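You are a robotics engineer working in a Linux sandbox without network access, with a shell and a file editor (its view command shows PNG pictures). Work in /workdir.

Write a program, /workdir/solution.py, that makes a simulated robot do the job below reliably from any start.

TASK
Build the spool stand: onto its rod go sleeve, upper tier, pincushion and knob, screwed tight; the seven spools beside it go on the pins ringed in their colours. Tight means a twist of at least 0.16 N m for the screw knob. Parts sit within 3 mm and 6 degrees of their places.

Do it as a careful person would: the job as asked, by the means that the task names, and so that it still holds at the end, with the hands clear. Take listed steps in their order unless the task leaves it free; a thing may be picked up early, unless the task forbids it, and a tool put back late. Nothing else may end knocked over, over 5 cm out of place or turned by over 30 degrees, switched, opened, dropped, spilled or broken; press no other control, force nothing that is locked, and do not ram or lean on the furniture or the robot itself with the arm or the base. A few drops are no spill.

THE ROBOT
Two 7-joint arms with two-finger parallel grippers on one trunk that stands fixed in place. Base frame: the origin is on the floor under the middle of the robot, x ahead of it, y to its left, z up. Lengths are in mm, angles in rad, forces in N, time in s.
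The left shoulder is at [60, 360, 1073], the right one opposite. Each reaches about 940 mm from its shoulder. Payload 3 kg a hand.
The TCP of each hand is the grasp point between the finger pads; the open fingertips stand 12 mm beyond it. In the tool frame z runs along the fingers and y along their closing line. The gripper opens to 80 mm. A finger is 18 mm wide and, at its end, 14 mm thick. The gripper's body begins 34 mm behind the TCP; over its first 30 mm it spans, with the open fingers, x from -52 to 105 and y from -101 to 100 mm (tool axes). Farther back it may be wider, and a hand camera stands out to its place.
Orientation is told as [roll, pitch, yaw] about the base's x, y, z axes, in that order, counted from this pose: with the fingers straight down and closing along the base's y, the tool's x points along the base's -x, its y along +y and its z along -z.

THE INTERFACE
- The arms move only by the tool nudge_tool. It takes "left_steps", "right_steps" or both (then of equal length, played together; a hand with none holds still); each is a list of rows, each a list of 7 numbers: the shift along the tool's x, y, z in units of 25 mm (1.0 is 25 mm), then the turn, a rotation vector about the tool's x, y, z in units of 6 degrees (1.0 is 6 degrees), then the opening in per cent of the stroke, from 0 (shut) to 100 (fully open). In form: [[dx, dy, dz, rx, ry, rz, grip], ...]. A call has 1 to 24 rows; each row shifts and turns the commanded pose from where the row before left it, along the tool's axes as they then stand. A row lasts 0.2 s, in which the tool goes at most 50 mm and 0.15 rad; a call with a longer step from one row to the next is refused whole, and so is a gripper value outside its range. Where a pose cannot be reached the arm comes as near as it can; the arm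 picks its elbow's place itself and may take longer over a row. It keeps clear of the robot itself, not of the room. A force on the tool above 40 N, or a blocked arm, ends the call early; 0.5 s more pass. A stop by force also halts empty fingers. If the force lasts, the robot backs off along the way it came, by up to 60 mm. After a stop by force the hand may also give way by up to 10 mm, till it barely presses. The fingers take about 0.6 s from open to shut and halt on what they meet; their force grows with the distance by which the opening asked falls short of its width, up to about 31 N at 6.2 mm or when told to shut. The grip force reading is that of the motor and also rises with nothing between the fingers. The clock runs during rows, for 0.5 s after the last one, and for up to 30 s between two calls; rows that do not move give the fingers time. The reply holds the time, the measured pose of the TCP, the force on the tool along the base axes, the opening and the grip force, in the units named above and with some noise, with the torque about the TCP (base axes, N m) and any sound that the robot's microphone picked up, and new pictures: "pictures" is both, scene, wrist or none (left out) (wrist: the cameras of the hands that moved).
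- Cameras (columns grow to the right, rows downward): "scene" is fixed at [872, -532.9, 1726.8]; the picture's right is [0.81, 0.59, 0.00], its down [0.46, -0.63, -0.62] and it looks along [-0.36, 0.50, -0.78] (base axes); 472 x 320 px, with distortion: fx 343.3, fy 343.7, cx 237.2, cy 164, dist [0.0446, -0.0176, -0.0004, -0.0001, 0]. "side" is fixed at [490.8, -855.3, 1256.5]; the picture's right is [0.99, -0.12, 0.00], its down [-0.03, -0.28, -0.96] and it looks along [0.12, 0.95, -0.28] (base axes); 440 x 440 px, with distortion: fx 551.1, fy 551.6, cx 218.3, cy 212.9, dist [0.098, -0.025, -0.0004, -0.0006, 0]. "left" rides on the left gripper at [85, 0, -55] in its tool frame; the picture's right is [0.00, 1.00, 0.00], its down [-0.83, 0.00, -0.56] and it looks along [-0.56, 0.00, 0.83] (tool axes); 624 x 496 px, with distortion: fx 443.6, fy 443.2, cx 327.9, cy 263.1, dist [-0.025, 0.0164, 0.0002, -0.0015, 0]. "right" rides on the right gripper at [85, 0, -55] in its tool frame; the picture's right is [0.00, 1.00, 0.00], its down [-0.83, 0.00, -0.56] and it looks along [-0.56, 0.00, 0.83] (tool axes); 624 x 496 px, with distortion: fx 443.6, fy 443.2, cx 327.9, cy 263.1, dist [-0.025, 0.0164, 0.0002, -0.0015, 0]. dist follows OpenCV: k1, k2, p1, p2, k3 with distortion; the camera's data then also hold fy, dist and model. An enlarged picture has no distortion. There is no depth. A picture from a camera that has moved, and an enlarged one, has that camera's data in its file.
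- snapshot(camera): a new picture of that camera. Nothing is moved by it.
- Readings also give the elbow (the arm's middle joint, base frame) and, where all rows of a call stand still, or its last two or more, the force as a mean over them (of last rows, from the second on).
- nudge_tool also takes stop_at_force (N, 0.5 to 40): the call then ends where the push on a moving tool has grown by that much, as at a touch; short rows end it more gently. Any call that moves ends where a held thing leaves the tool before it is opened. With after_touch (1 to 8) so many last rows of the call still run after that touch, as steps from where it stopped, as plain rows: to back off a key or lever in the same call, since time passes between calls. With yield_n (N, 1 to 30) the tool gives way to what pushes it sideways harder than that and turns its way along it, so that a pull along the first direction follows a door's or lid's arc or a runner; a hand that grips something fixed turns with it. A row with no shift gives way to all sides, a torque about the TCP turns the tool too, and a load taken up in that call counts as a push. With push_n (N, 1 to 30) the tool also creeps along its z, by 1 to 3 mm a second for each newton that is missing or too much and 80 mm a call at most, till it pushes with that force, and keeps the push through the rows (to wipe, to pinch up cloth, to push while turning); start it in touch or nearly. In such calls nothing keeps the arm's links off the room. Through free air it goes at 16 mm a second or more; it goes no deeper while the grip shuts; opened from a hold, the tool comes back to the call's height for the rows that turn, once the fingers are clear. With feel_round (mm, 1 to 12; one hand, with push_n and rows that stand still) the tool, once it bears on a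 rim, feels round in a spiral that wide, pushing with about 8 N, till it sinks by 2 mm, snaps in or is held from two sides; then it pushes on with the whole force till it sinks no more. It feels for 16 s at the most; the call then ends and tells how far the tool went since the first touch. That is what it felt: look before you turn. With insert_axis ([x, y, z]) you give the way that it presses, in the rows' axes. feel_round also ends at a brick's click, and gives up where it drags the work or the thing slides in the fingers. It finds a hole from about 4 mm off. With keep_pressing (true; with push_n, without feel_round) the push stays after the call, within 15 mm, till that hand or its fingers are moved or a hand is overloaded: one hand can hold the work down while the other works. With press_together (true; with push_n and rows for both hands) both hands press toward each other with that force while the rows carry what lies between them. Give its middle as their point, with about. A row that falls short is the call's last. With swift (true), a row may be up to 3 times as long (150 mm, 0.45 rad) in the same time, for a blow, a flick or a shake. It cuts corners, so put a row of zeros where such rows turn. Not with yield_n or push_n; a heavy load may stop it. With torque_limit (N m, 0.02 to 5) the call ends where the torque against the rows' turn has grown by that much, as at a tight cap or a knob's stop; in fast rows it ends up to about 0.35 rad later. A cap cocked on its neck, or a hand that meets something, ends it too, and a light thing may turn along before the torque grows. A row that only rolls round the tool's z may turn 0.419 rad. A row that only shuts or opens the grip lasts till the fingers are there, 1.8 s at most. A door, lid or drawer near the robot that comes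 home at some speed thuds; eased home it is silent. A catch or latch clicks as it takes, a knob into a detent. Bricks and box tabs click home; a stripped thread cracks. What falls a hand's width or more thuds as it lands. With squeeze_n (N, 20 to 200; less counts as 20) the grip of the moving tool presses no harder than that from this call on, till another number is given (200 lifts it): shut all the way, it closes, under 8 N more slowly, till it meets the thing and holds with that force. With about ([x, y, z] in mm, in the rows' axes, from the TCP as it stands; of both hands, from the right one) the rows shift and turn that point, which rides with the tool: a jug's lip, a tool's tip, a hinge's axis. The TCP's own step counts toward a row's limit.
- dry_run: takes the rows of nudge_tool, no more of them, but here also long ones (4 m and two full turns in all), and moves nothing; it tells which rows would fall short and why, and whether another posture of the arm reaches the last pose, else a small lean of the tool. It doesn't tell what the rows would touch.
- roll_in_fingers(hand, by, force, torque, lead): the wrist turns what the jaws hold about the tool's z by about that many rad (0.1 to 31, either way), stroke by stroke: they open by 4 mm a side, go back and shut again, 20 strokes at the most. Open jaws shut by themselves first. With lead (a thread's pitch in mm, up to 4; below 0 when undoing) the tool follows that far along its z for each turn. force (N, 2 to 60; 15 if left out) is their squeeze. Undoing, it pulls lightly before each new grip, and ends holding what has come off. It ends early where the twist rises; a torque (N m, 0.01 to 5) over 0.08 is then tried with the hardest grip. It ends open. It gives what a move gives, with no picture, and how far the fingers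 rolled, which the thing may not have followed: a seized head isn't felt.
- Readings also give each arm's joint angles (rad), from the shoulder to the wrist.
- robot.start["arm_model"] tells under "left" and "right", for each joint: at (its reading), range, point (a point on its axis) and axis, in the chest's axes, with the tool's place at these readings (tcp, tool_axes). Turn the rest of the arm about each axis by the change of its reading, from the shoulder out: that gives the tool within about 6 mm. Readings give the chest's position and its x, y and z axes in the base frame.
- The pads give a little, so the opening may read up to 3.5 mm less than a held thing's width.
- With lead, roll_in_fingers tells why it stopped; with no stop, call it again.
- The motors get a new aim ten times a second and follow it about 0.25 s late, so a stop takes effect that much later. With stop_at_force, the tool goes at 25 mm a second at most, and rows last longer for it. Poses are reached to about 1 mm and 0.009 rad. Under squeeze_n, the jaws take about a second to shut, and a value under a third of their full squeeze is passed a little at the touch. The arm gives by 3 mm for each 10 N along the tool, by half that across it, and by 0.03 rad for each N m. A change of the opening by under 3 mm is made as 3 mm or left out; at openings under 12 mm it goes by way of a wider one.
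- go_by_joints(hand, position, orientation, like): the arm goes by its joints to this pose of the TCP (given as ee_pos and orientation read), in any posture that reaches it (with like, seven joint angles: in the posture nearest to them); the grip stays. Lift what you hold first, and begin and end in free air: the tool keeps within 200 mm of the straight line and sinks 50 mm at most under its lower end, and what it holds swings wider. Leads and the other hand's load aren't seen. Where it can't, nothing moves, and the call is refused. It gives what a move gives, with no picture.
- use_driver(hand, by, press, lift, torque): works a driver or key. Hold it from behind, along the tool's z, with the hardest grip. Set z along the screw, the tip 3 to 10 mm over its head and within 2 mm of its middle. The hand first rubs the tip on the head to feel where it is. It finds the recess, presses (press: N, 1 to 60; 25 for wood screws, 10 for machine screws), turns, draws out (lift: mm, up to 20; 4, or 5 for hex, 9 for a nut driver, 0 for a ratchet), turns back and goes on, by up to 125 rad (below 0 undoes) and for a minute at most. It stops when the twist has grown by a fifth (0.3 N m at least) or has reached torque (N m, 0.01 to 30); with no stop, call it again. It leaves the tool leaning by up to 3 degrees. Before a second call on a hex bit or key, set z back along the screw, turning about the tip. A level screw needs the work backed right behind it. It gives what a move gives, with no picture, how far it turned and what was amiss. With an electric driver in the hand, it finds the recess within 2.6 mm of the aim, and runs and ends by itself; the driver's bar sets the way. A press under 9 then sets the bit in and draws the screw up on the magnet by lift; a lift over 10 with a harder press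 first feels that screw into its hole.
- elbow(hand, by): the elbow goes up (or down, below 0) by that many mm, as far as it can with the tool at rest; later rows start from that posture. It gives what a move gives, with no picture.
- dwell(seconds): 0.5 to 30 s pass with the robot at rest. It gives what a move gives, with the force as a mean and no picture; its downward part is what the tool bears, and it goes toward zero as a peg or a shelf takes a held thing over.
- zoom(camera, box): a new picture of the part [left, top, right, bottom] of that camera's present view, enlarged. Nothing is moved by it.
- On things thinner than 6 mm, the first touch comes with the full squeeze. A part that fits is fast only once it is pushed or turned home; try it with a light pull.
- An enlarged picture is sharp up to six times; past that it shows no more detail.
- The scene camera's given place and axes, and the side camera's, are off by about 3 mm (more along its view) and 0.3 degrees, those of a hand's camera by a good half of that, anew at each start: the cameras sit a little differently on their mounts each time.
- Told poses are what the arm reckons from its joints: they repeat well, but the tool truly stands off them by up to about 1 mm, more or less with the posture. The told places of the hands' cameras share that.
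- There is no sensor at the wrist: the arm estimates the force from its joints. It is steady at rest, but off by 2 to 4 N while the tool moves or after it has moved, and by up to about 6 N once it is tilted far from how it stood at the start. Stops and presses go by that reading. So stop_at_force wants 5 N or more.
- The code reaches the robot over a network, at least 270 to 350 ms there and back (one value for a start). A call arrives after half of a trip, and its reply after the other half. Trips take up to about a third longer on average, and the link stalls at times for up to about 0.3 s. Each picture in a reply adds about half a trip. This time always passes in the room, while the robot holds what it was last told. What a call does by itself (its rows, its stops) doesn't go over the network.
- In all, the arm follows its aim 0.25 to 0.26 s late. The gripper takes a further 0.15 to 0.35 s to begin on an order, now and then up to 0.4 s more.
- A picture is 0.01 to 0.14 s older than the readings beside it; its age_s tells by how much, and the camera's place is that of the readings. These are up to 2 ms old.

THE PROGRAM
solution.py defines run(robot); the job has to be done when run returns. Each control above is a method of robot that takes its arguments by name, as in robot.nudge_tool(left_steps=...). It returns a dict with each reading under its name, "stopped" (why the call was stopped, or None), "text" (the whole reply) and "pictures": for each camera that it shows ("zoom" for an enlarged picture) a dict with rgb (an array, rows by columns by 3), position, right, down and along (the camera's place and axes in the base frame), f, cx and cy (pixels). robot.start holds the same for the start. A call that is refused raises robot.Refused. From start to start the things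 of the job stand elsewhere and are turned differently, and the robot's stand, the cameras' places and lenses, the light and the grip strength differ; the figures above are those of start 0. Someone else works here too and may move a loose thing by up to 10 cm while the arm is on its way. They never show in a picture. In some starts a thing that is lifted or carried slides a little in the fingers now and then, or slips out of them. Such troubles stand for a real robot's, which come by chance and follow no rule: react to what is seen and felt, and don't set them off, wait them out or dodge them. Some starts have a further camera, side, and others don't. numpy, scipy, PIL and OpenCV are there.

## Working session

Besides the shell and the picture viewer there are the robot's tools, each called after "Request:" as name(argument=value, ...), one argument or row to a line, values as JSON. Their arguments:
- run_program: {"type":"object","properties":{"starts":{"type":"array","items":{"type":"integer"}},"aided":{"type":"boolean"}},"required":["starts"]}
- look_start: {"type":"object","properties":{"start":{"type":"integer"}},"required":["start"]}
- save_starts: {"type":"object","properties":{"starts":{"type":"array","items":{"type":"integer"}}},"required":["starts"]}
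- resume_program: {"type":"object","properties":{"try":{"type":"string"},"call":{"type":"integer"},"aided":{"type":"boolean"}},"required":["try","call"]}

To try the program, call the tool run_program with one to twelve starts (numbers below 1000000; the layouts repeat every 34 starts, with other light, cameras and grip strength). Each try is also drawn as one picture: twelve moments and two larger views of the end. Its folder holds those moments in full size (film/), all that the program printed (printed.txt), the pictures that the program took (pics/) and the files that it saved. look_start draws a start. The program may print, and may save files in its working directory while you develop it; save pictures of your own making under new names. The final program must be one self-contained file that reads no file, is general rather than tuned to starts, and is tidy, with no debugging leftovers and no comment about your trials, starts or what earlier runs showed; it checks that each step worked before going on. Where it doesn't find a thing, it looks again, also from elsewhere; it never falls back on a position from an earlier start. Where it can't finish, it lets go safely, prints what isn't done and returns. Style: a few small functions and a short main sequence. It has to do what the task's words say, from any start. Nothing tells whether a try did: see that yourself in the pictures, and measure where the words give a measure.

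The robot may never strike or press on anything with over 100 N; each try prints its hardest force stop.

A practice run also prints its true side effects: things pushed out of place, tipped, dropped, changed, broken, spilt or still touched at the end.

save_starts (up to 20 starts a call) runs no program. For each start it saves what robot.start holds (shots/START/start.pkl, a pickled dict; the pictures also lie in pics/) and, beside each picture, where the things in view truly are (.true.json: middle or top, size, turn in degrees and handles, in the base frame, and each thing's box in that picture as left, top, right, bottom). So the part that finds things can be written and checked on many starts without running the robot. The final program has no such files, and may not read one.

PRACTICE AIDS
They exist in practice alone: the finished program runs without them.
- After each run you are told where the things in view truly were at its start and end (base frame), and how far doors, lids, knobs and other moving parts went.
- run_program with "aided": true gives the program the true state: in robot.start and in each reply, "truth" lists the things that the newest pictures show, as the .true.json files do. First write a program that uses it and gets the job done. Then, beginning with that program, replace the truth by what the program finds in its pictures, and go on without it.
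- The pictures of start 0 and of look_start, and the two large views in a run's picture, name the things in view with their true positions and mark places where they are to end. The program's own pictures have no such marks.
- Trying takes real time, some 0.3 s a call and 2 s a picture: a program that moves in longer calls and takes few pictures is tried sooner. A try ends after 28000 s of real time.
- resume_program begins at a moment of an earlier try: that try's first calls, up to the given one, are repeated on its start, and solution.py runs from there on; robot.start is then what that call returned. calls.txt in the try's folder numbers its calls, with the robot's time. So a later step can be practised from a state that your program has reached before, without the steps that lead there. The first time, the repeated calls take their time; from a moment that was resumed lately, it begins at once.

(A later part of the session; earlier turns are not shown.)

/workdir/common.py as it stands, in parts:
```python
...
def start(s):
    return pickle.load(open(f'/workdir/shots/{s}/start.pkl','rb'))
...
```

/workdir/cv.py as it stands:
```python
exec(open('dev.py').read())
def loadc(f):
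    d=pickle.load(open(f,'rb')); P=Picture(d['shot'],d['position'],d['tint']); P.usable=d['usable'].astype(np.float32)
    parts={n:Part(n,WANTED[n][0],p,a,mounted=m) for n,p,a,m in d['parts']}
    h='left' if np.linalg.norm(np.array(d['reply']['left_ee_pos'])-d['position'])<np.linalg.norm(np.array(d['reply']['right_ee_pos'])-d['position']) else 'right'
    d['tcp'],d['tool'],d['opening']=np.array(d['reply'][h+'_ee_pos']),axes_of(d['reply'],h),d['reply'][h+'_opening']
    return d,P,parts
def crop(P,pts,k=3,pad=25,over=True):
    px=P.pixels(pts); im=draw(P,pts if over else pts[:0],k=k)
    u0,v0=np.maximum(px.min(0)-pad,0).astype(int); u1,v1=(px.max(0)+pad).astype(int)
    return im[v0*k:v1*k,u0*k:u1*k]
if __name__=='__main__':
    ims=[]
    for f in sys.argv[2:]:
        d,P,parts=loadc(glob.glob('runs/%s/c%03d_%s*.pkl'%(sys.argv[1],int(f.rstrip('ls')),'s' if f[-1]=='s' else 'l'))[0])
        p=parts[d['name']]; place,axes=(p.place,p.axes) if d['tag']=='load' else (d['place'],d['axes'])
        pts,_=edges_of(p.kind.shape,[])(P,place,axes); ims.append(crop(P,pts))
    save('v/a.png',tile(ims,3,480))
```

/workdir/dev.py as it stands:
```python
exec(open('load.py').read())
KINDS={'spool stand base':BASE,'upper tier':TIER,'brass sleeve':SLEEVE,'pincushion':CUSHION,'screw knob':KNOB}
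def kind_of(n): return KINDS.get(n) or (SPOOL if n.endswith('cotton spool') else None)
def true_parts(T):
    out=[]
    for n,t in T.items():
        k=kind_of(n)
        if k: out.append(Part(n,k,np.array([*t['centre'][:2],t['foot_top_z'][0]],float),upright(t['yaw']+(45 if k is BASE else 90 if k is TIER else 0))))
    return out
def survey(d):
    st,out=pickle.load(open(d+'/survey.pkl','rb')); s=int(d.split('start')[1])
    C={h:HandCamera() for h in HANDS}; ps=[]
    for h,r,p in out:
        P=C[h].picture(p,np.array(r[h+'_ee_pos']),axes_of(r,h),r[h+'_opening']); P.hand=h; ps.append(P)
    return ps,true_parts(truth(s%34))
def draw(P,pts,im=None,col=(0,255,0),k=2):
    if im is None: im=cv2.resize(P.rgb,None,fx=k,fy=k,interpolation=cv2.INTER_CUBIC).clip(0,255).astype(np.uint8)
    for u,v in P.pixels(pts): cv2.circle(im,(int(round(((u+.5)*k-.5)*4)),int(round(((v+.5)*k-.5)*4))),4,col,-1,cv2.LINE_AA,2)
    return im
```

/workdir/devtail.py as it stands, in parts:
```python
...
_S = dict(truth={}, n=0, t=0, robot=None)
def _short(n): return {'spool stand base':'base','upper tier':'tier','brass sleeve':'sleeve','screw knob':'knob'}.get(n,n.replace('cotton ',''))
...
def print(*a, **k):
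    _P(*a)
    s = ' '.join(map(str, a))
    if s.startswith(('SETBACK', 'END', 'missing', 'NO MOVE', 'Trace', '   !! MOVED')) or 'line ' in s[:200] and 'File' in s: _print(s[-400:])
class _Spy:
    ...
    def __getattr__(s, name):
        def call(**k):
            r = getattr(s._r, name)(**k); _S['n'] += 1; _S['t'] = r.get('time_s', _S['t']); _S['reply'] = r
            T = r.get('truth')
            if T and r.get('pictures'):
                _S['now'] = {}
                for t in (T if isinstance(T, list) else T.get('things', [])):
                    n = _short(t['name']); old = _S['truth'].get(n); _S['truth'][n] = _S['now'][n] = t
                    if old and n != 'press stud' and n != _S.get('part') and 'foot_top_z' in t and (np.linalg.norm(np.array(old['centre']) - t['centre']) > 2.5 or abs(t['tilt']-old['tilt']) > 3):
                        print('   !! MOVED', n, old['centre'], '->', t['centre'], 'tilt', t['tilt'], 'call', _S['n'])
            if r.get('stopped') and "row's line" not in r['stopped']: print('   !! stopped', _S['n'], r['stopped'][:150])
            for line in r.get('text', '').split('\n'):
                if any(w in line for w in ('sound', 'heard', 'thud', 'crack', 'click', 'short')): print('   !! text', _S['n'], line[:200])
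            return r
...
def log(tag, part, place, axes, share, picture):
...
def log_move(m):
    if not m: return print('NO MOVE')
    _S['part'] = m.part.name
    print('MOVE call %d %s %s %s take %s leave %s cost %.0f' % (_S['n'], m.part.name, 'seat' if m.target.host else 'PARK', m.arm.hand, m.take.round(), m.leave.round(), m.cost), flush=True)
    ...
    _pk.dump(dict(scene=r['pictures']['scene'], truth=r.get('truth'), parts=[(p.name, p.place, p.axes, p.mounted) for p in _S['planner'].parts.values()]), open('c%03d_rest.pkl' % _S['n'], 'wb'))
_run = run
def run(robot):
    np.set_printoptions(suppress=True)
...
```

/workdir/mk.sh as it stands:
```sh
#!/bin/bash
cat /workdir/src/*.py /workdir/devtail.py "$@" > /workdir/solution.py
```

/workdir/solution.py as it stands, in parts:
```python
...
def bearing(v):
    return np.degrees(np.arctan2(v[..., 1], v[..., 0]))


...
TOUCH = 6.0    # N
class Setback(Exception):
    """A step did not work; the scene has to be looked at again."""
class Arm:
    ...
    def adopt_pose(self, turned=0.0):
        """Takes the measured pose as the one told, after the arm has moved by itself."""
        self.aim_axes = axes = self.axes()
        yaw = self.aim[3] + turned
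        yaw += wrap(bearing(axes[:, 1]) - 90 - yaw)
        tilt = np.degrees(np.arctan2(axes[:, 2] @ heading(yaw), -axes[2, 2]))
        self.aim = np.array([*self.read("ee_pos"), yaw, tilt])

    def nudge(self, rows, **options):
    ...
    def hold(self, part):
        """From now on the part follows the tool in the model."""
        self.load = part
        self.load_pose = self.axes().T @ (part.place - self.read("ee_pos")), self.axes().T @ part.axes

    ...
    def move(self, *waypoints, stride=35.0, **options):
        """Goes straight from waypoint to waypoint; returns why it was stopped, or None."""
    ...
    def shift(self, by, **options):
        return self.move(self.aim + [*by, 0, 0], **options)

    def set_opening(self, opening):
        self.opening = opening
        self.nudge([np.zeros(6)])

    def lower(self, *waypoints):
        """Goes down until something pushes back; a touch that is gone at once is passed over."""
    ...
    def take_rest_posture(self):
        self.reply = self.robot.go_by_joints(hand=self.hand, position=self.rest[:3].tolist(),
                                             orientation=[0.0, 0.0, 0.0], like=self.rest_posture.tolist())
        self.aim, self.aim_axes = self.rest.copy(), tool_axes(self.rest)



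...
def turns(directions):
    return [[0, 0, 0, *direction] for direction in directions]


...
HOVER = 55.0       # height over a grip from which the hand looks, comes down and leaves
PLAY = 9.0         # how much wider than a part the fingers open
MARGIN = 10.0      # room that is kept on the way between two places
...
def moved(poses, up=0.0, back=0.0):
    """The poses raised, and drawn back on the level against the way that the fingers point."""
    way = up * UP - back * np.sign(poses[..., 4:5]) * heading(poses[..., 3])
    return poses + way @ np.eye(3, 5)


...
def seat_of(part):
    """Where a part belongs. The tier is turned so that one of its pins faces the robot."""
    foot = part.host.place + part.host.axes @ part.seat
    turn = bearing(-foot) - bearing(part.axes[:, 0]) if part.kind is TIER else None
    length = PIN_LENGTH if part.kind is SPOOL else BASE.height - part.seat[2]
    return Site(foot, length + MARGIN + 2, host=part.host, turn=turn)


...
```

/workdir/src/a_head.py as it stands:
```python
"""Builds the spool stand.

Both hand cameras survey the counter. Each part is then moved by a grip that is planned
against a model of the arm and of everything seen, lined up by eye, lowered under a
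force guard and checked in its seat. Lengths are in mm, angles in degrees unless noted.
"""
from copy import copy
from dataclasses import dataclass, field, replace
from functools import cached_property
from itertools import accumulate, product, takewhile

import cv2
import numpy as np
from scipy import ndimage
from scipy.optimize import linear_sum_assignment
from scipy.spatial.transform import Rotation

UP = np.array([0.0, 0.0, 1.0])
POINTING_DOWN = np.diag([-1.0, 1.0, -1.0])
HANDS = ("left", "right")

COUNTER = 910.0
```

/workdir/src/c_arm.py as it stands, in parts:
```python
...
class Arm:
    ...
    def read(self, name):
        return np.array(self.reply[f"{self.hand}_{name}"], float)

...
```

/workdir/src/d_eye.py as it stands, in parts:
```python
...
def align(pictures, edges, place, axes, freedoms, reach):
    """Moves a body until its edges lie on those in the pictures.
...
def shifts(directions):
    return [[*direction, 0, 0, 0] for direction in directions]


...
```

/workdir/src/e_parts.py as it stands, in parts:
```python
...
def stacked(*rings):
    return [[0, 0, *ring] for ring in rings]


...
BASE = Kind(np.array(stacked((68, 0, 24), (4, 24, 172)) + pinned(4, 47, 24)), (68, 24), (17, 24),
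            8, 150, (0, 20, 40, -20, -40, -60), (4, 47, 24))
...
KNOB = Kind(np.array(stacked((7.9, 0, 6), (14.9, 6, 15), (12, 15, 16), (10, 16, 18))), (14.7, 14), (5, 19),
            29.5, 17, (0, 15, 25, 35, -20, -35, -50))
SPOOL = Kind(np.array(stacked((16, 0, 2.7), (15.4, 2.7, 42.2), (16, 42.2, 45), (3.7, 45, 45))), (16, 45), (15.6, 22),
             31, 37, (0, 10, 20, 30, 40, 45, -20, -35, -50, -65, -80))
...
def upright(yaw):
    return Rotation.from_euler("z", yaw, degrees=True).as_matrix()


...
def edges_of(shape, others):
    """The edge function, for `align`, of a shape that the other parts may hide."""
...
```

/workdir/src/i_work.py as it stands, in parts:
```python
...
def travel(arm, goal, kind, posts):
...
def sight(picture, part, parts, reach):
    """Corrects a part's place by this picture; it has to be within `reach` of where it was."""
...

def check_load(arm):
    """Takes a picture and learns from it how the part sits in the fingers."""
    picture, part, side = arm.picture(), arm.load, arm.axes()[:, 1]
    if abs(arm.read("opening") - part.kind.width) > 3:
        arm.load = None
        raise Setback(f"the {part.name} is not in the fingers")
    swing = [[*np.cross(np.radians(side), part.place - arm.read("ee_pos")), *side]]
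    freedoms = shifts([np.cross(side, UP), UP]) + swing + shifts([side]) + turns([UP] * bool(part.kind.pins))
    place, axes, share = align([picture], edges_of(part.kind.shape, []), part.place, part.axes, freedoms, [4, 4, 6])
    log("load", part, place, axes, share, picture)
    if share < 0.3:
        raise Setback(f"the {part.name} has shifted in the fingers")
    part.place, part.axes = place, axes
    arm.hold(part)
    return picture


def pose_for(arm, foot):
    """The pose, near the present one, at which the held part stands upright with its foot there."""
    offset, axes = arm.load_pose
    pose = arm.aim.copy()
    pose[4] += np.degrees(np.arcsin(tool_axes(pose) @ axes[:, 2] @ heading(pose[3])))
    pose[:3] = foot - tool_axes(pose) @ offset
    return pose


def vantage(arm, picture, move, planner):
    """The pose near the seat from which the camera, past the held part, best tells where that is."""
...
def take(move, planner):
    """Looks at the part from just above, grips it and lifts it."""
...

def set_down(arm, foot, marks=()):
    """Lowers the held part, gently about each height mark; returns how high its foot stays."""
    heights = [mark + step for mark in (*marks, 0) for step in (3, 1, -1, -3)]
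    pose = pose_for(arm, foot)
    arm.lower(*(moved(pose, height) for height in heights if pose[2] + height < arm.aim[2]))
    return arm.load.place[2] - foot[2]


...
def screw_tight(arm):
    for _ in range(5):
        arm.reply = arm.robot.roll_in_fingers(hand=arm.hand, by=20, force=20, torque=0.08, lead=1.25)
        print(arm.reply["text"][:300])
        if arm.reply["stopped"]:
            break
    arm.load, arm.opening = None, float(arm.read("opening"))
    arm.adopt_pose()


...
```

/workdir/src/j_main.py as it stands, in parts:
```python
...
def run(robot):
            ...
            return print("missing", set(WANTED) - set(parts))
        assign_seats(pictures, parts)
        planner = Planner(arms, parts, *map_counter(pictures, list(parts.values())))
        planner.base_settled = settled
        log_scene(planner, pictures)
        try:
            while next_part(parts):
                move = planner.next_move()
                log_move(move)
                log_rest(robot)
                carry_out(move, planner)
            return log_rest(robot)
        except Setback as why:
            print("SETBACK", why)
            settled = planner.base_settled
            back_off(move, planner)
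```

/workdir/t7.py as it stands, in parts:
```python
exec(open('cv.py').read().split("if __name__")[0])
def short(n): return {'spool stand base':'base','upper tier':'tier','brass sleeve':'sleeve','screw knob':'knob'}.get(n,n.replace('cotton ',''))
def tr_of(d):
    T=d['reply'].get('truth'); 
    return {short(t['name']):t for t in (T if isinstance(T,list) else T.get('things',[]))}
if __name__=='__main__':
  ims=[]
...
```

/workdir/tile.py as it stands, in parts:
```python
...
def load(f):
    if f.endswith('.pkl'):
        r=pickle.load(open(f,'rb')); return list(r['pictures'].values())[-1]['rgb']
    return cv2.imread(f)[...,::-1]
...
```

View /workdir/v/a.png

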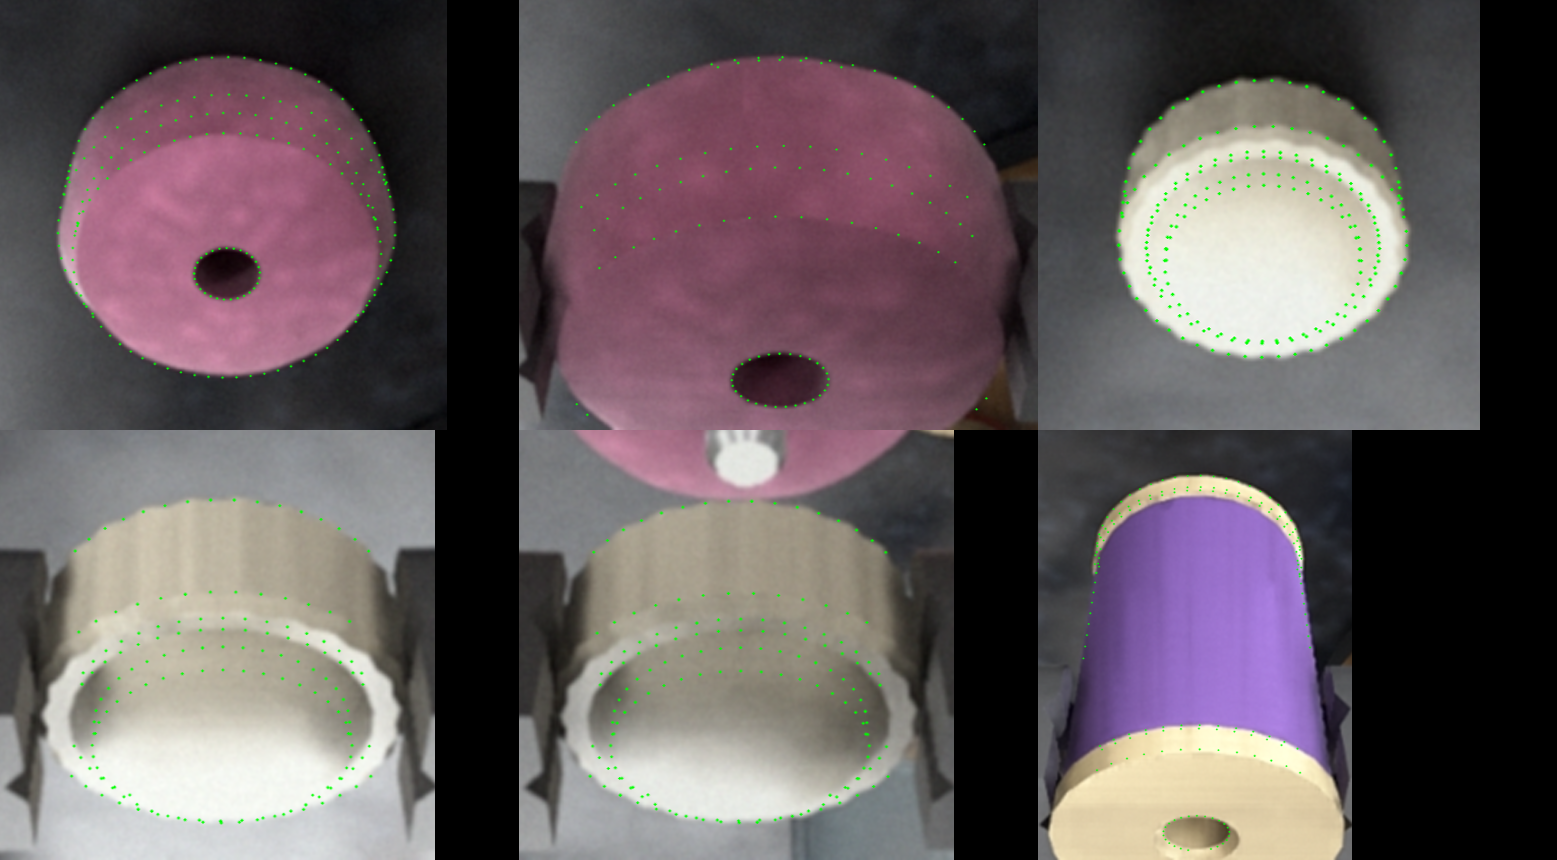

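```bash
cd /workdir && export OMP_NUM_THREADS=1 && ls -la --time-style=full-iso runs/013_start8/ | awk '{print $7,$9}' | egrep 'c(129|149|187|252|308|329|383|394|406)|c38|c3[0-3]._rest' | cut -c1-8,19-; cat > t8.py <<'E'
exec(open('t7.py').read().split("if __name__")[0])
fs=sorted(glob.glob('runs/013_start8/c*_load.pkl')+glob.glob('runs/013_start8/c*_sight.pkl'))
D=[loadc(f) for f in fs]; D=[x for x in D if 'spool' in x[0]['name']]
def test(shape):
    out={'load':[], 'sight':[]}
    for d,P,parts in D:
        p=parts[d['name']]; t=tr_of(d)[p.name]; side=d['tool'][:,1]; c=np.array(t['centre'],float)
        if d['tag']=='load':
            pl=c-[0,0,22.3]
            swing=[[*np.cross(np.radians(side),pl-d['tcp']),*side]]
            fr=shifts([np.cross(side,UP),UP])+swing+shifts([side])
            place,axes,share=align([P],edges_of(shape,[]),pl,np.eye(3),fr,[4,4,6])
        else: place,axes,share=align([P],edges_of(shape,[]),p.place,np.eye(3),shifts(2*np.eye(3)[:2]),[3,3])
        e=place+axes[:,2]*22.3-c; ah=np.cross(side,UP)
        out[d['tag']].append([e@ah,e@side,e[2],np.degrees(axes[:,2]@ah),share])
    for k,v in out.items(): print('  ',k,np.mean(v,0).round(2),np.std(v,0).round(2))
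b=[(16, 0, 2.7), (15.4, 2.7, 42.2), (16, 42.2, 45)]
for extra in ([(3.7,45,45)],[(4.7,45,45)],[(4.5,45,45)],[]):
    print(extra); test(np.array(stacked(*b,*extra)))
b=[(16, 0, 2.7), (15.4, 2.7, 42.0), (16, 42.0, 44.6)]
for extra in ([(3.7,44.6,44.6)],[(4.7,44.6,44.6)]):
    print(extra); test(np.array(stacked(*b,*extra)))
E
python t8.py
```

```text
23:49:19 c309_rest.pkl
23:50:41 c330_rest.pkl
23:54:04 c384_rest.pkl
23:54:08 c386_sight.pkl
23:54:28 c394_load.pkl
23:54:28 c394_sight.pkl
00:06:57 c406_sight.pklTraceback (most recent call last):
  File "/workdir/t8.py", line 1, in <module>
    exec(open('t7.py').read().split("if __name__")[0])
    ~~~~^^^^^^^^^^^^^^^^^^^^^^^^^^^^^^^^^^^^^^^^^^^^^^
  File "<string>", line 1
    exec(open('cv.py').read().split("
                                    ^
SyntaxError: unterminated string literal (detected at line 1)
```

```bash
cd /workdir && export OMP_NUM_THREADS=1 && python - <<'E'
s=open('cv.py').read(); a,b=s.split("if __name__")
a+='''def short(n): return {'spool stand base':'base','upper tier':'tier','brass sleeve':'sleeve','screw knob':'knob'}.get(n,n.replace('cotton ',''))
def tr_of(d):
    T=d['reply'].get('truth') or []
    return {short(t['name']):t for t in (T if isinstance(T,list) else T.get('things',[]))}
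'''
open('cl.py','w').write(a); open('cv.py','w').write("exec(open('cl.py').read())\nif __name__"+b)
for f in ('t7.py','t8.py'):
    L=open(f).read().split('\n'); L[0]="exec(open('cl.py').read())"; open(f,'w').write('\n'.join(L))
E
python t8.py
```

```text
[(3.7, 45, 45)]
   load [ 0.79 -0.04 -0.79  0.2   0.62] [0.71 0.26 0.81 0.87 0.08]
   sight [-0.05 -0.03  0.3   0.    0.69] [0.37 0.32 0.   0.   0.08]
[(4.7, 45, 45)]
   load [ 0.08 -0.06  0.07 -0.63  0.63] [0.71 0.25 0.45 0.79 0.08]
   sight [-0.   -0.03  0.3   0.    0.74] [0.36 0.32 0.   0.   0.09]
[(4.5, 45, 45)]
   load [ 0.2  -0.05 -0.07 -0.5   0.63] [0.65 0.26 0.42 0.77 0.08]
   sight [ 0.   -0.03  0.3   0.    0.74] [0.36 0.32 0.   0.   0.09]
[]
   load [ 0.14 -0.05  0.08 -0.66  0.62] [0.85 0.25 0.95 1.15 0.08]
   sight [-0.02 -0.03  0.3   0.    0.75] [0.36 0.32 0.   0.   0.09]
[(3.7, 44.6, 44.6)]
   load [ 0.58 -0.05 -0.42  0.5   0.62] [0.46 0.26 0.56 1.45 0.09]
   sight [ 0.16 -0.03  0.3   0.    0.67] [0.37 0.32 0.   0.   0.08]
[(4.7, 44.6, 44.6)]
   load [-0.16 -0.06  0.51 -0.4   0.61] [0.83 0.25 0.66 1.83 0.09]
   sight [ 0.32 -0.03  0.3   0.    0.69] [0.4  0.32 0.   0.   0.08]
```

```bash
cd /workdir && export OMP_NUM_THREADS=1 && sed -i 's/(16, 42.2, 45), (3.7, 45, 45)/(16, 42.2, 45), (4.5, 45, 45)/' src/e_parts.py && sed -i 's/^from copy import copy/from contextlib import suppress\nfrom copy import copy/' src/a_head.py && python - <<'E'
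s=open('src/i_work.py').read()
a=s.index("def check_load(arm):"); b=s.index("def pose_for(")
s=s[:a]+'''def has_hold_of(arm, part):
    return abs(arm.read("opening") - part.kind.width) < 3


def check_load(arm):
    """Takes a picture and learns from it whether the part has slid in the fingers."""
    picture, part, side = arm.picture(), arm.load, arm.axes()[:, 1]
    if not has_hold_of(arm, part):
        raise Setback(f"the {part.name} is not in the fingers")
    swing = [[*np.cross(np.radians(side), part.place - arm.read("ee_pos")), *side]]
    freedoms = shifts([np.cross(side, UP), UP]) + swing + shifts([side]) + turns([UP] * bool(part.kind.pins))
    place, axes, share = align([picture], edges_of(part.kind.shape, []), part.place, part.axes, freedoms, [5, 6, 8])
    log("load", part, place, axes, share, picture)
    if share < 0.28:
        raise Setback(f"the {part.name} has shifted in the fingers")
    if np.linalg.norm(place - part.place) > 1.6:
        part.place, part.axes = place, axes
        arm.hold(part)
    return picture


'''+s[b:]
s=s.replace('''    if abs(arm.read("opening") - part.kind.width) > 3:
        raise Setback(f"the fingers missed''','''    if not has_hold_of(arm, part):
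        raise Setback(f"the fingers missed''')
a=s.index("def set_down(")
s=s[:a]+'''def lower_load(arm, level, marks=()):
    """Lowers the held part to a level, gently about each mark above; returns how high it stays."""
    drops = [level + mark + step - arm.load.place[2] for mark in (*marks, 0) for step in (3, 1, -1, -3)]
    arm.lower(*(moved(arm.aim, drop) for drop in drops if drop < 0 or drop == drops[-1]))
    return arm.load.place[2] - level


def set_down(arm, foot):
    arm.move(pose_for(arm, np.array([*foot[:2], arm.load.place[2]])))
    if lower_load(arm, foot[2]) > 4:
        raise Setback(f"something is under the {arm.load.name}")
    arm.load.place[2] = foot[2]


def let_go(arm, kind):
    arm.load = None
    arm.set_opening(kind.width + PLAY)


def line_up(arm, point):
    """Brings the held part's foot down to this point, making up for the lag of the joints."""
    arm.move(pose_for(arm, point + 6 * UP))
    for height in (3, 1, 0):
        arm.shift(point + height * UP - arm.load.place)


def thread_on(move, planner):
    """Lines the held part up over its pin or the rod, and lowers it on."""
    arm, part, parts, posts = move.arm, move.part, planner.parts.values(), planner.posts(move.part)
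    length, over = move.target.rise - MARGIN - 2, move.target.over(move.leave)
    lookout = vantage(arm, check_load(arm), move, planner)
    travel(arm, lookout, part.kind, posts)
    sight(check_load(arm), part.host, parts, 7.0)
    if np.linalg.norm(lookout - over) > 1:
        travel(arm, over, part.kind, posts)
        check_load(arm)
    foot, allowed = seat_of(part).foot, 9.5 if part.kind is KNOB else 2.5
    if part.kind is KNOB and np.linalg.norm((pose_for(arm, foot) - [*foot, 0, 0])[[0, 1, 4]]) > 2.5:
        raise Setback("the knob sits askew in the fingers")
    line_up(arm, foot + (length + 4) * UP)
    log("over", part, foot, part.axes, 0, None)
    left = lower_load(arm, foot[2], [length])
    log("down", part, foot, part.axes, left, None)
    if left > allowed:
        arm.nudge([np.zeros(6)] * 2, push_n=8, feel_round=4, insert_axis=(-arm.axes()[2]).tolist())
        arm.adopt_pose()
        left = lower_load(arm, foot[2])
        log("felt", part, foot, part.axes, left, None)
    if left > allowed:
        raise Setback(f"the {part.name} does not go onto its seat")


def screw_on(arm):
    """Runs the knob down its thread until it bears, and leaves the open fingers round it."""
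    start, arm.load = arm.aim.copy(), None
    for _ in range(4):
        arm.reply = arm.robot.roll_in_fingers(hand=arm.hand, by=20, force=20, torque=0.08, lead=1.25)
        print("roll", arm.reply["text"].split("chest")[-1][-300:], arm.read("ee_pos"), arm.read("joint angles"))
        if arm.reply["stopped"]:
            break
    arm.opening = float(arm.read("opening"))
    arm.adopt_pose()
    return start


def carry_out(move, planner):
    arm, part, parts = move.arm, move.part, planner.parts.values()
    take(move, planner)
    if move.target.host:
        thread_on(move, planner)
        if part.kind is KNOB:
            tighten(arm, part, screw_on(arm), planner)
        part.place, part.mounted = seat_of(part).foot, True
    else:
        travel(arm, move.target.over(move.leave), part.kind, planner.posts(part))
        if part.kind is not BASE:
            check_load(arm)
        set_down(arm, move.target.foot)
        planner.base_settled |= part.kind is BASE
    part.axes = upright(bearing(part.axes[:, 0]))
    let_go(arm, part.kind)
    arm.move(moved(arm.aim, min(move.target.rise + 10, HOVER) if part.mounted else HOVER), stride=20.0)
    sight(arm.picture(), part, parts, 5.0)
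    go_home(arm, part.kind, planner.posts())


def go_home(arm, kind, posts):
    travel(arm, arm.rest, kind, posts)
    arm.take_rest_posture()


def put_back(move, planner):
    arm, posts = move.arm, planner.posts(move.part)
    if np.linalg.norm((arm.aim - move.leave)[:2]) < 15:
        arm.move([*arm.aim[:2], move.leave[2] + move.target.rise, *arm.aim[3:]], stride=15.0)
    travel(arm, move.source.over(move.take), move.part.kind, posts)
    if move.source.back:
        arm.move(moved(move.take, move.source.rise / 2, move.source.back), moved(move.take, 10), stop_at_force=TOUCH)
    set_down(arm, move.source.foot)


def back_off(move, planner):
    """After a setback: sets down what the hand holds and takes the arm out of the way."""
    arm, part = move.arm, move.part
    arm.nudge([np.zeros(6)] * 2)
    if arm.load and has_hold_of(arm, part):
        try:
            put_back(move, planner)
        except Setback:
            with suppress(Setback):
                lower_load(arm, COUNTER)
    elif arm.load:
        part.place[2] = COUNTER
    let_go(arm, part.kind)
    try:
        go_home(arm, part.kind, planner.posts())
    except Setback:
        arm.move([*arm.aim[:2], 1200, *arm.aim[3:]], arm.rest, stop_at_force=15)
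        arm.take_rest_posture()
'''
open('src/i_work.py','w').write(s)
s=open('src/j_main.py').read()
s=s.replace("for _ in range(5):","for _ in range(8):").replace("                log_move(move)\n","                log_move(move)\n                if not move:\n                    return\n")
open('src/j_main.py','w').write(s)
s=open('devtail.py').read()
s=s.replace("if old and n != 'press stud' and","if old and n not in ('press stud','dog biscuit','thread reel') and sum(_short(u['name']) == n for u in (T if isinstance(T, list) else T.get('things', []))) == 1 and _S.get('part') != 'knob' and")
s=s.replace("_run = run\n",'''def tighten(arm, part, start, planner):
    print('tighten from', arm.aim.round(1), 'start', start.round(1), arm.read('joint angles'))
    q7 = arm.read('joint angles')[6]
    arm.move([*start[:2], seat_of(part).foot[2] + 17, arm.aim[3] + 60, 0])
    arm.move(arm.aim + [0, 0, 0, -6, 0]); arm.nudge([np.zeros(6)] * 3)
    print('open', arm.read('ft_torque'), arm.read('mean force'), arm.read('joint angles'))
    arm.set_opening(0.0); arm.nudge([np.zeros(6)] * 3)
    t0 = arm.read('ft_torque')[2]; print('shut', arm.read('ft_torque'), arm.read('mean force'), arm.read('opening'))
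    arm.nudge([np.zeros(6)] * 8, push_n=12, keep_pressing=True)
    print('push', arm.read('ft_torque'), arm.read('mean force'), arm.read('ee_pos'))
    for k in range(14):
        arm.nudge([[0, 0, 0, 0, 0, 0.25]] * 2 + [np.zeros(6)] * 2, push_n=12, keep_pressing=True, pictures='scene')
        print('turn', k, 'yaw %.1f' % np.degrees(arm.read('orientation')[2]), arm.read('ft_torque'), arm.read('mean force'), arm.read('ee_pos'), 'base', _S['truth'].get('base', {}).get('yaw'), 'knob', _S['truth'].get('knob', {}).get('yaw'), arm.reply['stopped'])
        if arm.read('ft_torque')[2] - t0 > 0.33: break
    arm.adopt_pose()
_run = run
''')
open('devtail.py','w').write(s)
E
./mk.sh && python -c "
import ast;ast.parse(open('solution.py').read())"
```

```text
(no output)
```

Request:
run_program(
  starts=[0,1,2,3],
  aided=true,
)

```text
start 0: the program ran to its end; ended at 902 s after 337 calls; force stops 0; side effects: none; picture: runs/015_start0/film.png
truly, at the start (base frame, mm): spool stand base middle [690.0, 30.0, 996.0], turned -90.0 degrees; brass sleeve middle [565.0, -236.0, 937.0], turned -67.0 degrees; upper tier middle [697.0, -151.0, 940.0], turned -145.0 degrees; pincushion middle [658.0, -355.0, 921.0], turned -8.0 degrees; red cotton spool middle [597.0, 172.0, 932.0], turned -151.0 degrees; blue cotton spool middle [727.0, 160.0, 932.0], turned -106.0 degrees; yellow cotton spool middle [671.0, 282.0, 932.0], turned -108.0 degrees; white cotton spool middle [878.0, -5.0, 932.0], turned 139.0 degrees; green cotton spool middle [773.0, 238.0, 932.0], turned 57.0 degrees; orange cotton spool middle [579.0, 80.0, 932.0], turned -56.0 degrees; purple cotton spool middle [787.0, 141.0, 932.0], turned 72.0 degrees; screw knob middle [799.0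, 47.0, 919.0], turned 61.0 degrees; vacuum pump knob middle [920.0, 130.0, 1103.0], slid to -0.0 (shut 0.0, open 42.0); bobbin winder crank middle [825.0, 380.0, 961.0], turned to 0.0 degrees (shut 0.0, open 360.0); vacuum treat jar lid middle [918.0, 130.0, 1035.0], turned to -0.0 degrees (shut 0.0, open 100.0); vacuum release button middle [920.0, 92.0, 1035.0], slid to -0.0 (shut 0.0, open 3.0)
truly, at the end (base frame, mm): spool stand base middle [690.0, 30.0, 996.0], turned -90.0 degrees; brass sleeve middle [690.0, 30.0, 961.0], turned -82.0 degrees; upper tier middle [690.0, 30.0, 1018.0], turned -144.0 degrees; pincushion middle [690.0, 29.0, 1059.0], turned -8.0 degrees; red cotton spool middle [723.0, -4.0, 956.0], turned -61.0 degrees; blue cotton spool middle [723.0, 62.0, 956.0], turned -136.0 degrees; yellow cotton spool middle [657.0, 63.0, 956.0], turned -108.0 degrees; white cotton spool middle [657.0, -3.0, 956.0], turned 117.0 degrees; green cotton spool middle [712.0, -1.0, 1018.0], turned 20.0 degrees; orange cotton spool middle [705.0, 64.0, 1018.0], turned -12.0 degrees; purple cotton spool middle [652.0, 26.0, 1018.0], turned 110.0 degrees; screw knob middle [690.0, 30.0, 1080.0], turned 80.0 degrees
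truly, parts that move: vacuum pump knob slides from 0 (shut) to 42 (open) mm: -0 at the start, -0 to -0 on the way, -0 at the end; bobbin winder crank turns from 0 (shut) to 360 (open) degrees: 0 at the start, 0 to 0 on the way, 0 at the end; vacuum treat jar lid turns from 0 (shut) to 100 (open) degrees: -0 at the start, -0 to -0 on the way, -0 at the end; vacuum release button slides from 0 (shut) to 3 (open) mm: -0 at the start, -0 to -0 on the way, -0 at the end; winder bobbin cup turns from 0 (shut) to 360 (open) degrees: 0 at the start, 0 to 0 on the way, 0 at the end; tester contact slides from 0 (shut) to 22 (open) mm: -0 at the start, -0 to -0 on the way, -0 at the end; thread drawer slides from 0 (shut) to 361 (open) mm: 0 at the start, 0 to 0 on the way, 0 at the end; button drawer slides from 0 (shut) to 361 (open) mm: 0 at the start, 0 to 0 on the way, 0 at the end
SETBACK the left arm was held up on its way
END calls 337 time 871.4 cpu 86

start 1: the program ran to its end; ended at 911 s after 349 calls; force stops 0; side effects: none; picture: runs/015_start1/film.png
truly, at the start (base frame, mm): spool stand base middle [690.0, -70.0, 996.0], turned -90.0 degrees; brass sleeve middle [821.0, -27.0, 937.0], turned -167.0 degrees; upper tier middle [755.0, -243.0, 940.0], turned -86.0 degrees; pincushion middle [589.0, -214.0, 921.0], turned 168.0 degrees; red cotton spool middle [599.0, 85.0, 932.0], turned 2.0 degrees; blue cotton spool middle [738.0, 40.0, 932.0], turned -107.0 degrees; yellow cotton spool middle [563.0, 182.0, 932.0], turned 67.0 degrees; white cotton spool middle [775.0, 135.0, 932.0], turned -43.0 degrees; green cotton spool middle [772.0, 219.0, 932.0], turned 153.0 degrees; orange cotton spool middle [583.0, -129.0, 932.0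], turned 135.0 degrees; purple cotton spool middle [713.0, 112.0, 932.0], turned -124.0 degrees; screw knob middle [643.0, -392.0, 919.0], turned 80.0 degrees; bobbin winder crank middle [825.0, 280.0, 961.0], turned to 0.0 degrees (shut 0.0, open 360.0); vacuum pump knob middle [920.0, 30.0, 1103.0], slid to -0.0 (shut 0.0, open 42.0); winder bobbin cup middle [895.0, 245.0, 958.0], turned to 0.0 degrees (shut 0.0, open 360.0); vacuum treat jar lid middle [918.0, 30.0, 1035.0], turned to -0.0 degrees (shut 0.0, open 100.0)
truly, at the end (base frame, mm): spool stand base middle [690.0, -70.0, 996.0], turned -90.0 degrees; brass sleeve middle [690.0, -70.0, 961.0], turned 123.0 degrees; upper tier middle [690.0, -70.0, 1018.0], turned -35.0 degrees; pincushion middle [690.0, -70.0, 1059.0], turned 168.0 degrees; red cotton spool middle [723.0, -103.0, 956.0], turned 89.0 degrees; blue cotton spool middle [723.0, -36.0, 956.0], turned -126.0 degrees; yellow cotton spool middle [657.0, -36.0, 956.0], turned 66.0 degrees; white cotton spool middle [657.0, -103.0, 956.0], turned -42.0 degrees; green cotton spool middle [711.0, -39.0, 1018.0], turned 40.0 degrees; orange cotton spool middle [652.0, -67.0, 1018.0], turned 136.0 degrees; purple cotton spool middle [706.0, -104.0, 1018.0], turned -26.0 degrees; screw knob middle [690.0, -70.0, 1080.0], turned 78.0 degrees
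truly, parts that move: bobbin winder crank turns from 0 (shut) to 360 (open) degrees: 0 at the start, 0 to 0 on the way, 0 at the end; vacuum pump knob slides from 0 (shut) to 42 (open) mm: -0 at the start, -0 to -0 on the way, -0 at the end; winder bobbin cup turns from 0 (shut) to 360 (open) degrees: 0 at the start, 0 to 0 on the way, 0 at the end; vacuum treat jar lid turns from 0 (shut) to 100 (open) degrees: -0 at the start, -0 to -0 on the way, -0 at the end; tester contact slides from 0 (shut) to 22 (open) mm: -0 at the start, -0 to -0 on the way, -0 at the end; vacuum release button slides from 0 (shut) to 3 (open) mm: -0 at the start, -0 to -0 on the way, -0 at the end; thread drawer slides from 0 (shut) to 361 (open) mm: 0 at the start, 0 to 0 on the way, 0 at the end
SETBACK the right arm was held up on its way
END calls 349 time 880.1 cpu 91

start 2: the program ran to its end; ended at 497 s after 193 calls; force stops 0; side effects: none; picture: runs/015_start2/film.png
truly, at the start (base frame, mm): spool stand base middle [642.0, -70.0, 996.0], turned 83.0 degrees; brass sleeve middle [868.0, -73.0, 937.0], turned 48.0 degrees; upper tier middle [610.0, -246.0, 940.0], turned -90.0 degrees; pincushion middle [690.0, -438.0, 921.0], turned -147.0 degrees; red cotton spool middle [633.0, 185.0, 932.0], turned -161.0 degrees; blue cotton spool middle [714.0, 50.0, 932.0], turned 58.0 degrees; yellow cotton spool middle [657.0, 314.0, 932.0], turned 65.0 degrees; white cotton spool middle [828.0, 6.0, 932.0], turned -88.0 degrees; green cotton spool middle [650.0, 253.0, 932.0], turned 155.0 degrees; orange cotton spool middle [694.0, 107.0, 932.0], turned -174.0 degrees; purple cotton spool middle [834.0, 134.0, 932.0], turned -142.0 degrees; screw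 knob middle [794.0, -235.0, 919.0], turned 40.0 degrees; bobbin winder crank middle [825.0, 280.0, 961.0], turned to 0.0 degrees (shut 0.0, open 360.0); vacuum pump knob middle [920.0, 30.0, 1103.0], slid to -0.0 (shut 0.0, open 42.0); vacuum treat jar lid middle [918.0, 30.0, 1035.0], turned to -0.0 degrees (shut 0.0, open 100.0)
truly, at the end (base frame, mm): spool stand base middle [601.0, -66.0, 996.0], turned 80.0 degrees; brass sleeve middle [602.0, -67.0, 961.0], turned 51.0 degrees; upper tier middle [610.0, -246.0, 940.0], turned -90.0 degrees; pincushion middle [690.0, -438.0, 921.0], turned -147.0 degrees; red cotton spool middle [633.0, 185.0, 932.0], turned -161.0 degrees; blue cotton spool middle [714.0, 50.0, 932.0], turned 58.0 degrees; yellow cotton spool middle [628.0, -105.0, 956.0], turned 21.0 degrees; white cotton spool middle [640.0, -39.0, 956.0], turned 145.0 degrees; green cotton spool middle [650.0, 253.0, 932.0], turned 155.0 degrees; orange cotton spool middle [694.0, 107.0, 932.0], turned -174.0 degrees; purple cotton spool middle [834.0, 134.0, 932.0], turned -142.0 degrees; screw knob middle [794.0, -235.0, 919.0], turned 40.0 degrees; vacuum release button middle [920.0, -8.0, 1035.0], slid to -0.0 (shut 0.0, open 3.0); vacuum pump knob middle [920.0, 30.0, 1103.0], slid to -0.0 (shut 0.0, open 42.0); tester contact middle [860.0, -266.0, 943.0], slid to -0.0 (shut 0.0, open 22.0); vacuum treat jar lid middle [918.0, 30.0, 1035.0], turned to -0.0 degrees (shut 0.0, open 100.0)
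truly, parts that move: bobbin winder crank turns from 0 (shut) to 360 (open) degrees: 0 at the start, 0 to 0 on the way, 0 at the end; vacuum pump knob slides from 0 (shut) to 42 (open) mm: -0 at the start, -0 to -0 on the way, -0 at the end; vacuum treat jar lid turns from 0 (shut) to 100 (open) degrees: -0 at the start, -0 to -0 on the way, -0 at the end; winder bobbin cup turns from 0 (shut) to 360 (open) degrees: 0 at the start, 0 to 0 on the way, 0 at the end; vacuum release button slides from 0 (shut) to 3 (open) mm: -0 at the start, -0 to -0 on the way, -0 at the end; tester contact slides from 0 (shut) to 22 (open) mm: -0 at the start, -0 to -0 on the way, -0 at the end; thread drawer slides from 0 (shut) to 361 (open) mm: 0 at the start, 0 to 0 on the way, 0 at the end
SETBACK the left arm was held up on its way
SETBACK the left arm was held up on its way
   !! MOVED base [599.0, -67.0, 996.0] -> [602.0, -71.0, 1000.0] tilt 3 call 147
   !! MOVED sleeve [599.0, -67.0, 961.0] -> [601.0, -70.0, 965.0] tilt 3 call 147
   !! MOVED base [601.0, -73.0, 1000.0] -> [601.0, -66.0, 996.0] tilt 0 call 156
   !! MOVED sleeve [601.0, -71.0, 965.0] -> [602.0, -67.0, 961.0] tilt 0 call 156
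SETBACK no clear way for the left arm
e, planner)
    ~~~~~~~~^^^^^^^^^^^^^^^
  File "solution.py", line 1378, in back_off
    arm.move([*arm.aim[:2], 1200, *arm.aim[3:]], arm.rest, stop_at_force=15)
    ~~~~~~~~^^^^^^^^^^^^^^^^^^^^^^^^^^^^^^^^^^^^^^^^^^^^^^^^^^^^^^^^^^^^^^^^
  File "solution.py", line 265, in move
    raise Setback(f"the {self.hand} arm was held up on its way")
<run_path>.Setback: the left arm was held up on its way

END calls 193 time 496.6 cpu 91

start 3: the program ran to its end; ended at 237 s after 106 calls; force stops 0; side effects: none; picture: runs/015_start3/film.png
truly, at the start (base frame, mm): spool stand base middle [606.0, -73.0, 996.0], turned -11.0 degrees; brass sleeve middle [676.0, -219.0, 937.0], turned -9.0 degrees; upper tier middle [721.0, -364.0, 940.0], turned -164.0 degrees; pincushion middle [604.0, -343.0, 921.0], turned -160.0 degrees; red cotton spool middle [584.0, 136.0, 932.0], turned -64.0 degrees; blue cotton spool middle [677.0, 48.0, 932.0], turned -15.0 degrees; yellow cotton spool middle [565.0, 190.0, 932.0], turned -7.0 degrees; white cotton spool middle [805.0, 127.0, 932.0], turned 85.0 degrees; green cotton spool middle [667.0, 209.0, 932.0], turned -33.0 degrees; orange cotton spool middle [600.0, 58.0, 932.0], turned 148.0 degrees; purple cotton spool middle [796.0, 67.0, 932.0], turned -171.0 degrees; screw knob middle [765.0, -78.0, 919.0], turned -104.0 degrees; bobbin winder crank middle [825.0, 280.0, 961.0], turned to 0.0 degrees (shut 0.0, open 360.0); vacuum pump knob middle [920.0, 30.0, 1103.0], slid to -0.0 (shut 0.0, open 42.0); winder bobbin cup middle [895.0, 245.0, 958.0], turned to 0.0 degrees (shut 0.0, open 360.0); vacuum treat jar lid middle [918.0, 30.0, 1035.0], turned to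 -0.0 degrees (shut 0.0, open 100.0)
truly, at the end (base frame, mm): spool stand base middle [607.0, -74.0, 996.0], turned -10.0 degrees; brass sleeve middle [607.0, -73.0, 961.0], turned 5.0 degrees; upper tier middle [721.0, -364.0, 940.0], turned -164.0 degrees; pincushion middle [604.0, -343.0, 921.0], turned -160.0 degrees; red cotton spool middle [646.0, -46.0, 956.0], turned -78.0 degrees; blue cotton spool middle [677.0, 48.0, 932.0], turned -15.0 degrees; yellow cotton spool middle [565.0, 190.0, 932.0], turned -7.0 degrees; white cotton spool middle [634.0, -112.0, 956.0], turned -26.0 degrees; green cotton spool middle [667.0, 209.0, 932.0], turned -33.0 degrees; orange cotton spool middle [600.0, 58.0, 932.0], turned 148.0 degrees; purple cotton spool middle [796.0, 67.0, 932.0], turned -171.0 degrees; screw knob middle [765.0, -78.0, 919.0], turned -104.0 degrees; tester contact middle [860.0, -266.0, 943.0], slid to -0.0 (shut 0.0, open 22.0); cell tester middle [880.0, -230.0, 926.0], turned -90.0 degrees; vacuum release button middle [920.0, -8.0, 1035.0], slid to -0.0 (shut 0.0, open 3.0); vacuum treat jar lid middle [918.0, 30.0, 1035.0], turned to -0.0 degrees (shut 0.0, open 100.0)
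truly, parts that move: bobbin winder crank turns from 0 (shut) to 360 (open) degrees: 0 at the start, 0 to 0 on the way, 0 at the end; vacuum pump knob slides from 0 (shut) to 42 (open) mm: -0 at the start, -0 to -0 on the way, -0 at the end; winder bobbin cup turns from 0 (shut) to 360 (open) degrees: 0 at the start, 0 to 0 on the way, 0 at the end; vacuum treat jar lid turns from 0 (shut) to 100 (open) degrees: -0 at the start, -0 to -0 on the way, -0 at the end; tester contact slides from 0 (shut) to 22 (open) mm: -0 at the start, -0 to -0 on the way, -0 at the end; vacuum release button slides from 0 (shut) to 3 (open) mm: -0 at the start, -0 to -0 on the way, -0 at the end
SETBACK no clear way for the left arm
e, planner)
    ~~~~~~~~^^^^^^^^^^^^^^^
  File "solution.py", line 1378, in back_off
    arm.move([*arm.aim[:2], 1200, *arm.aim[3:]], arm.rest, stop_at_force=15)
    ~~~~~~~~^^^^^^^^^^^^^^^^^^^^^^^^^^^^^^^^^^^^^^^^^^^^^^^^^^^^^^^^^^^^^^^^
  File "solution.py", line 265, in move
    raise Setback(f"the {self.hand} arm was held up on its way")
<run_path>.Setback: the left arm was held up on its way

END calls 106 time 236.8 cpu 27
```

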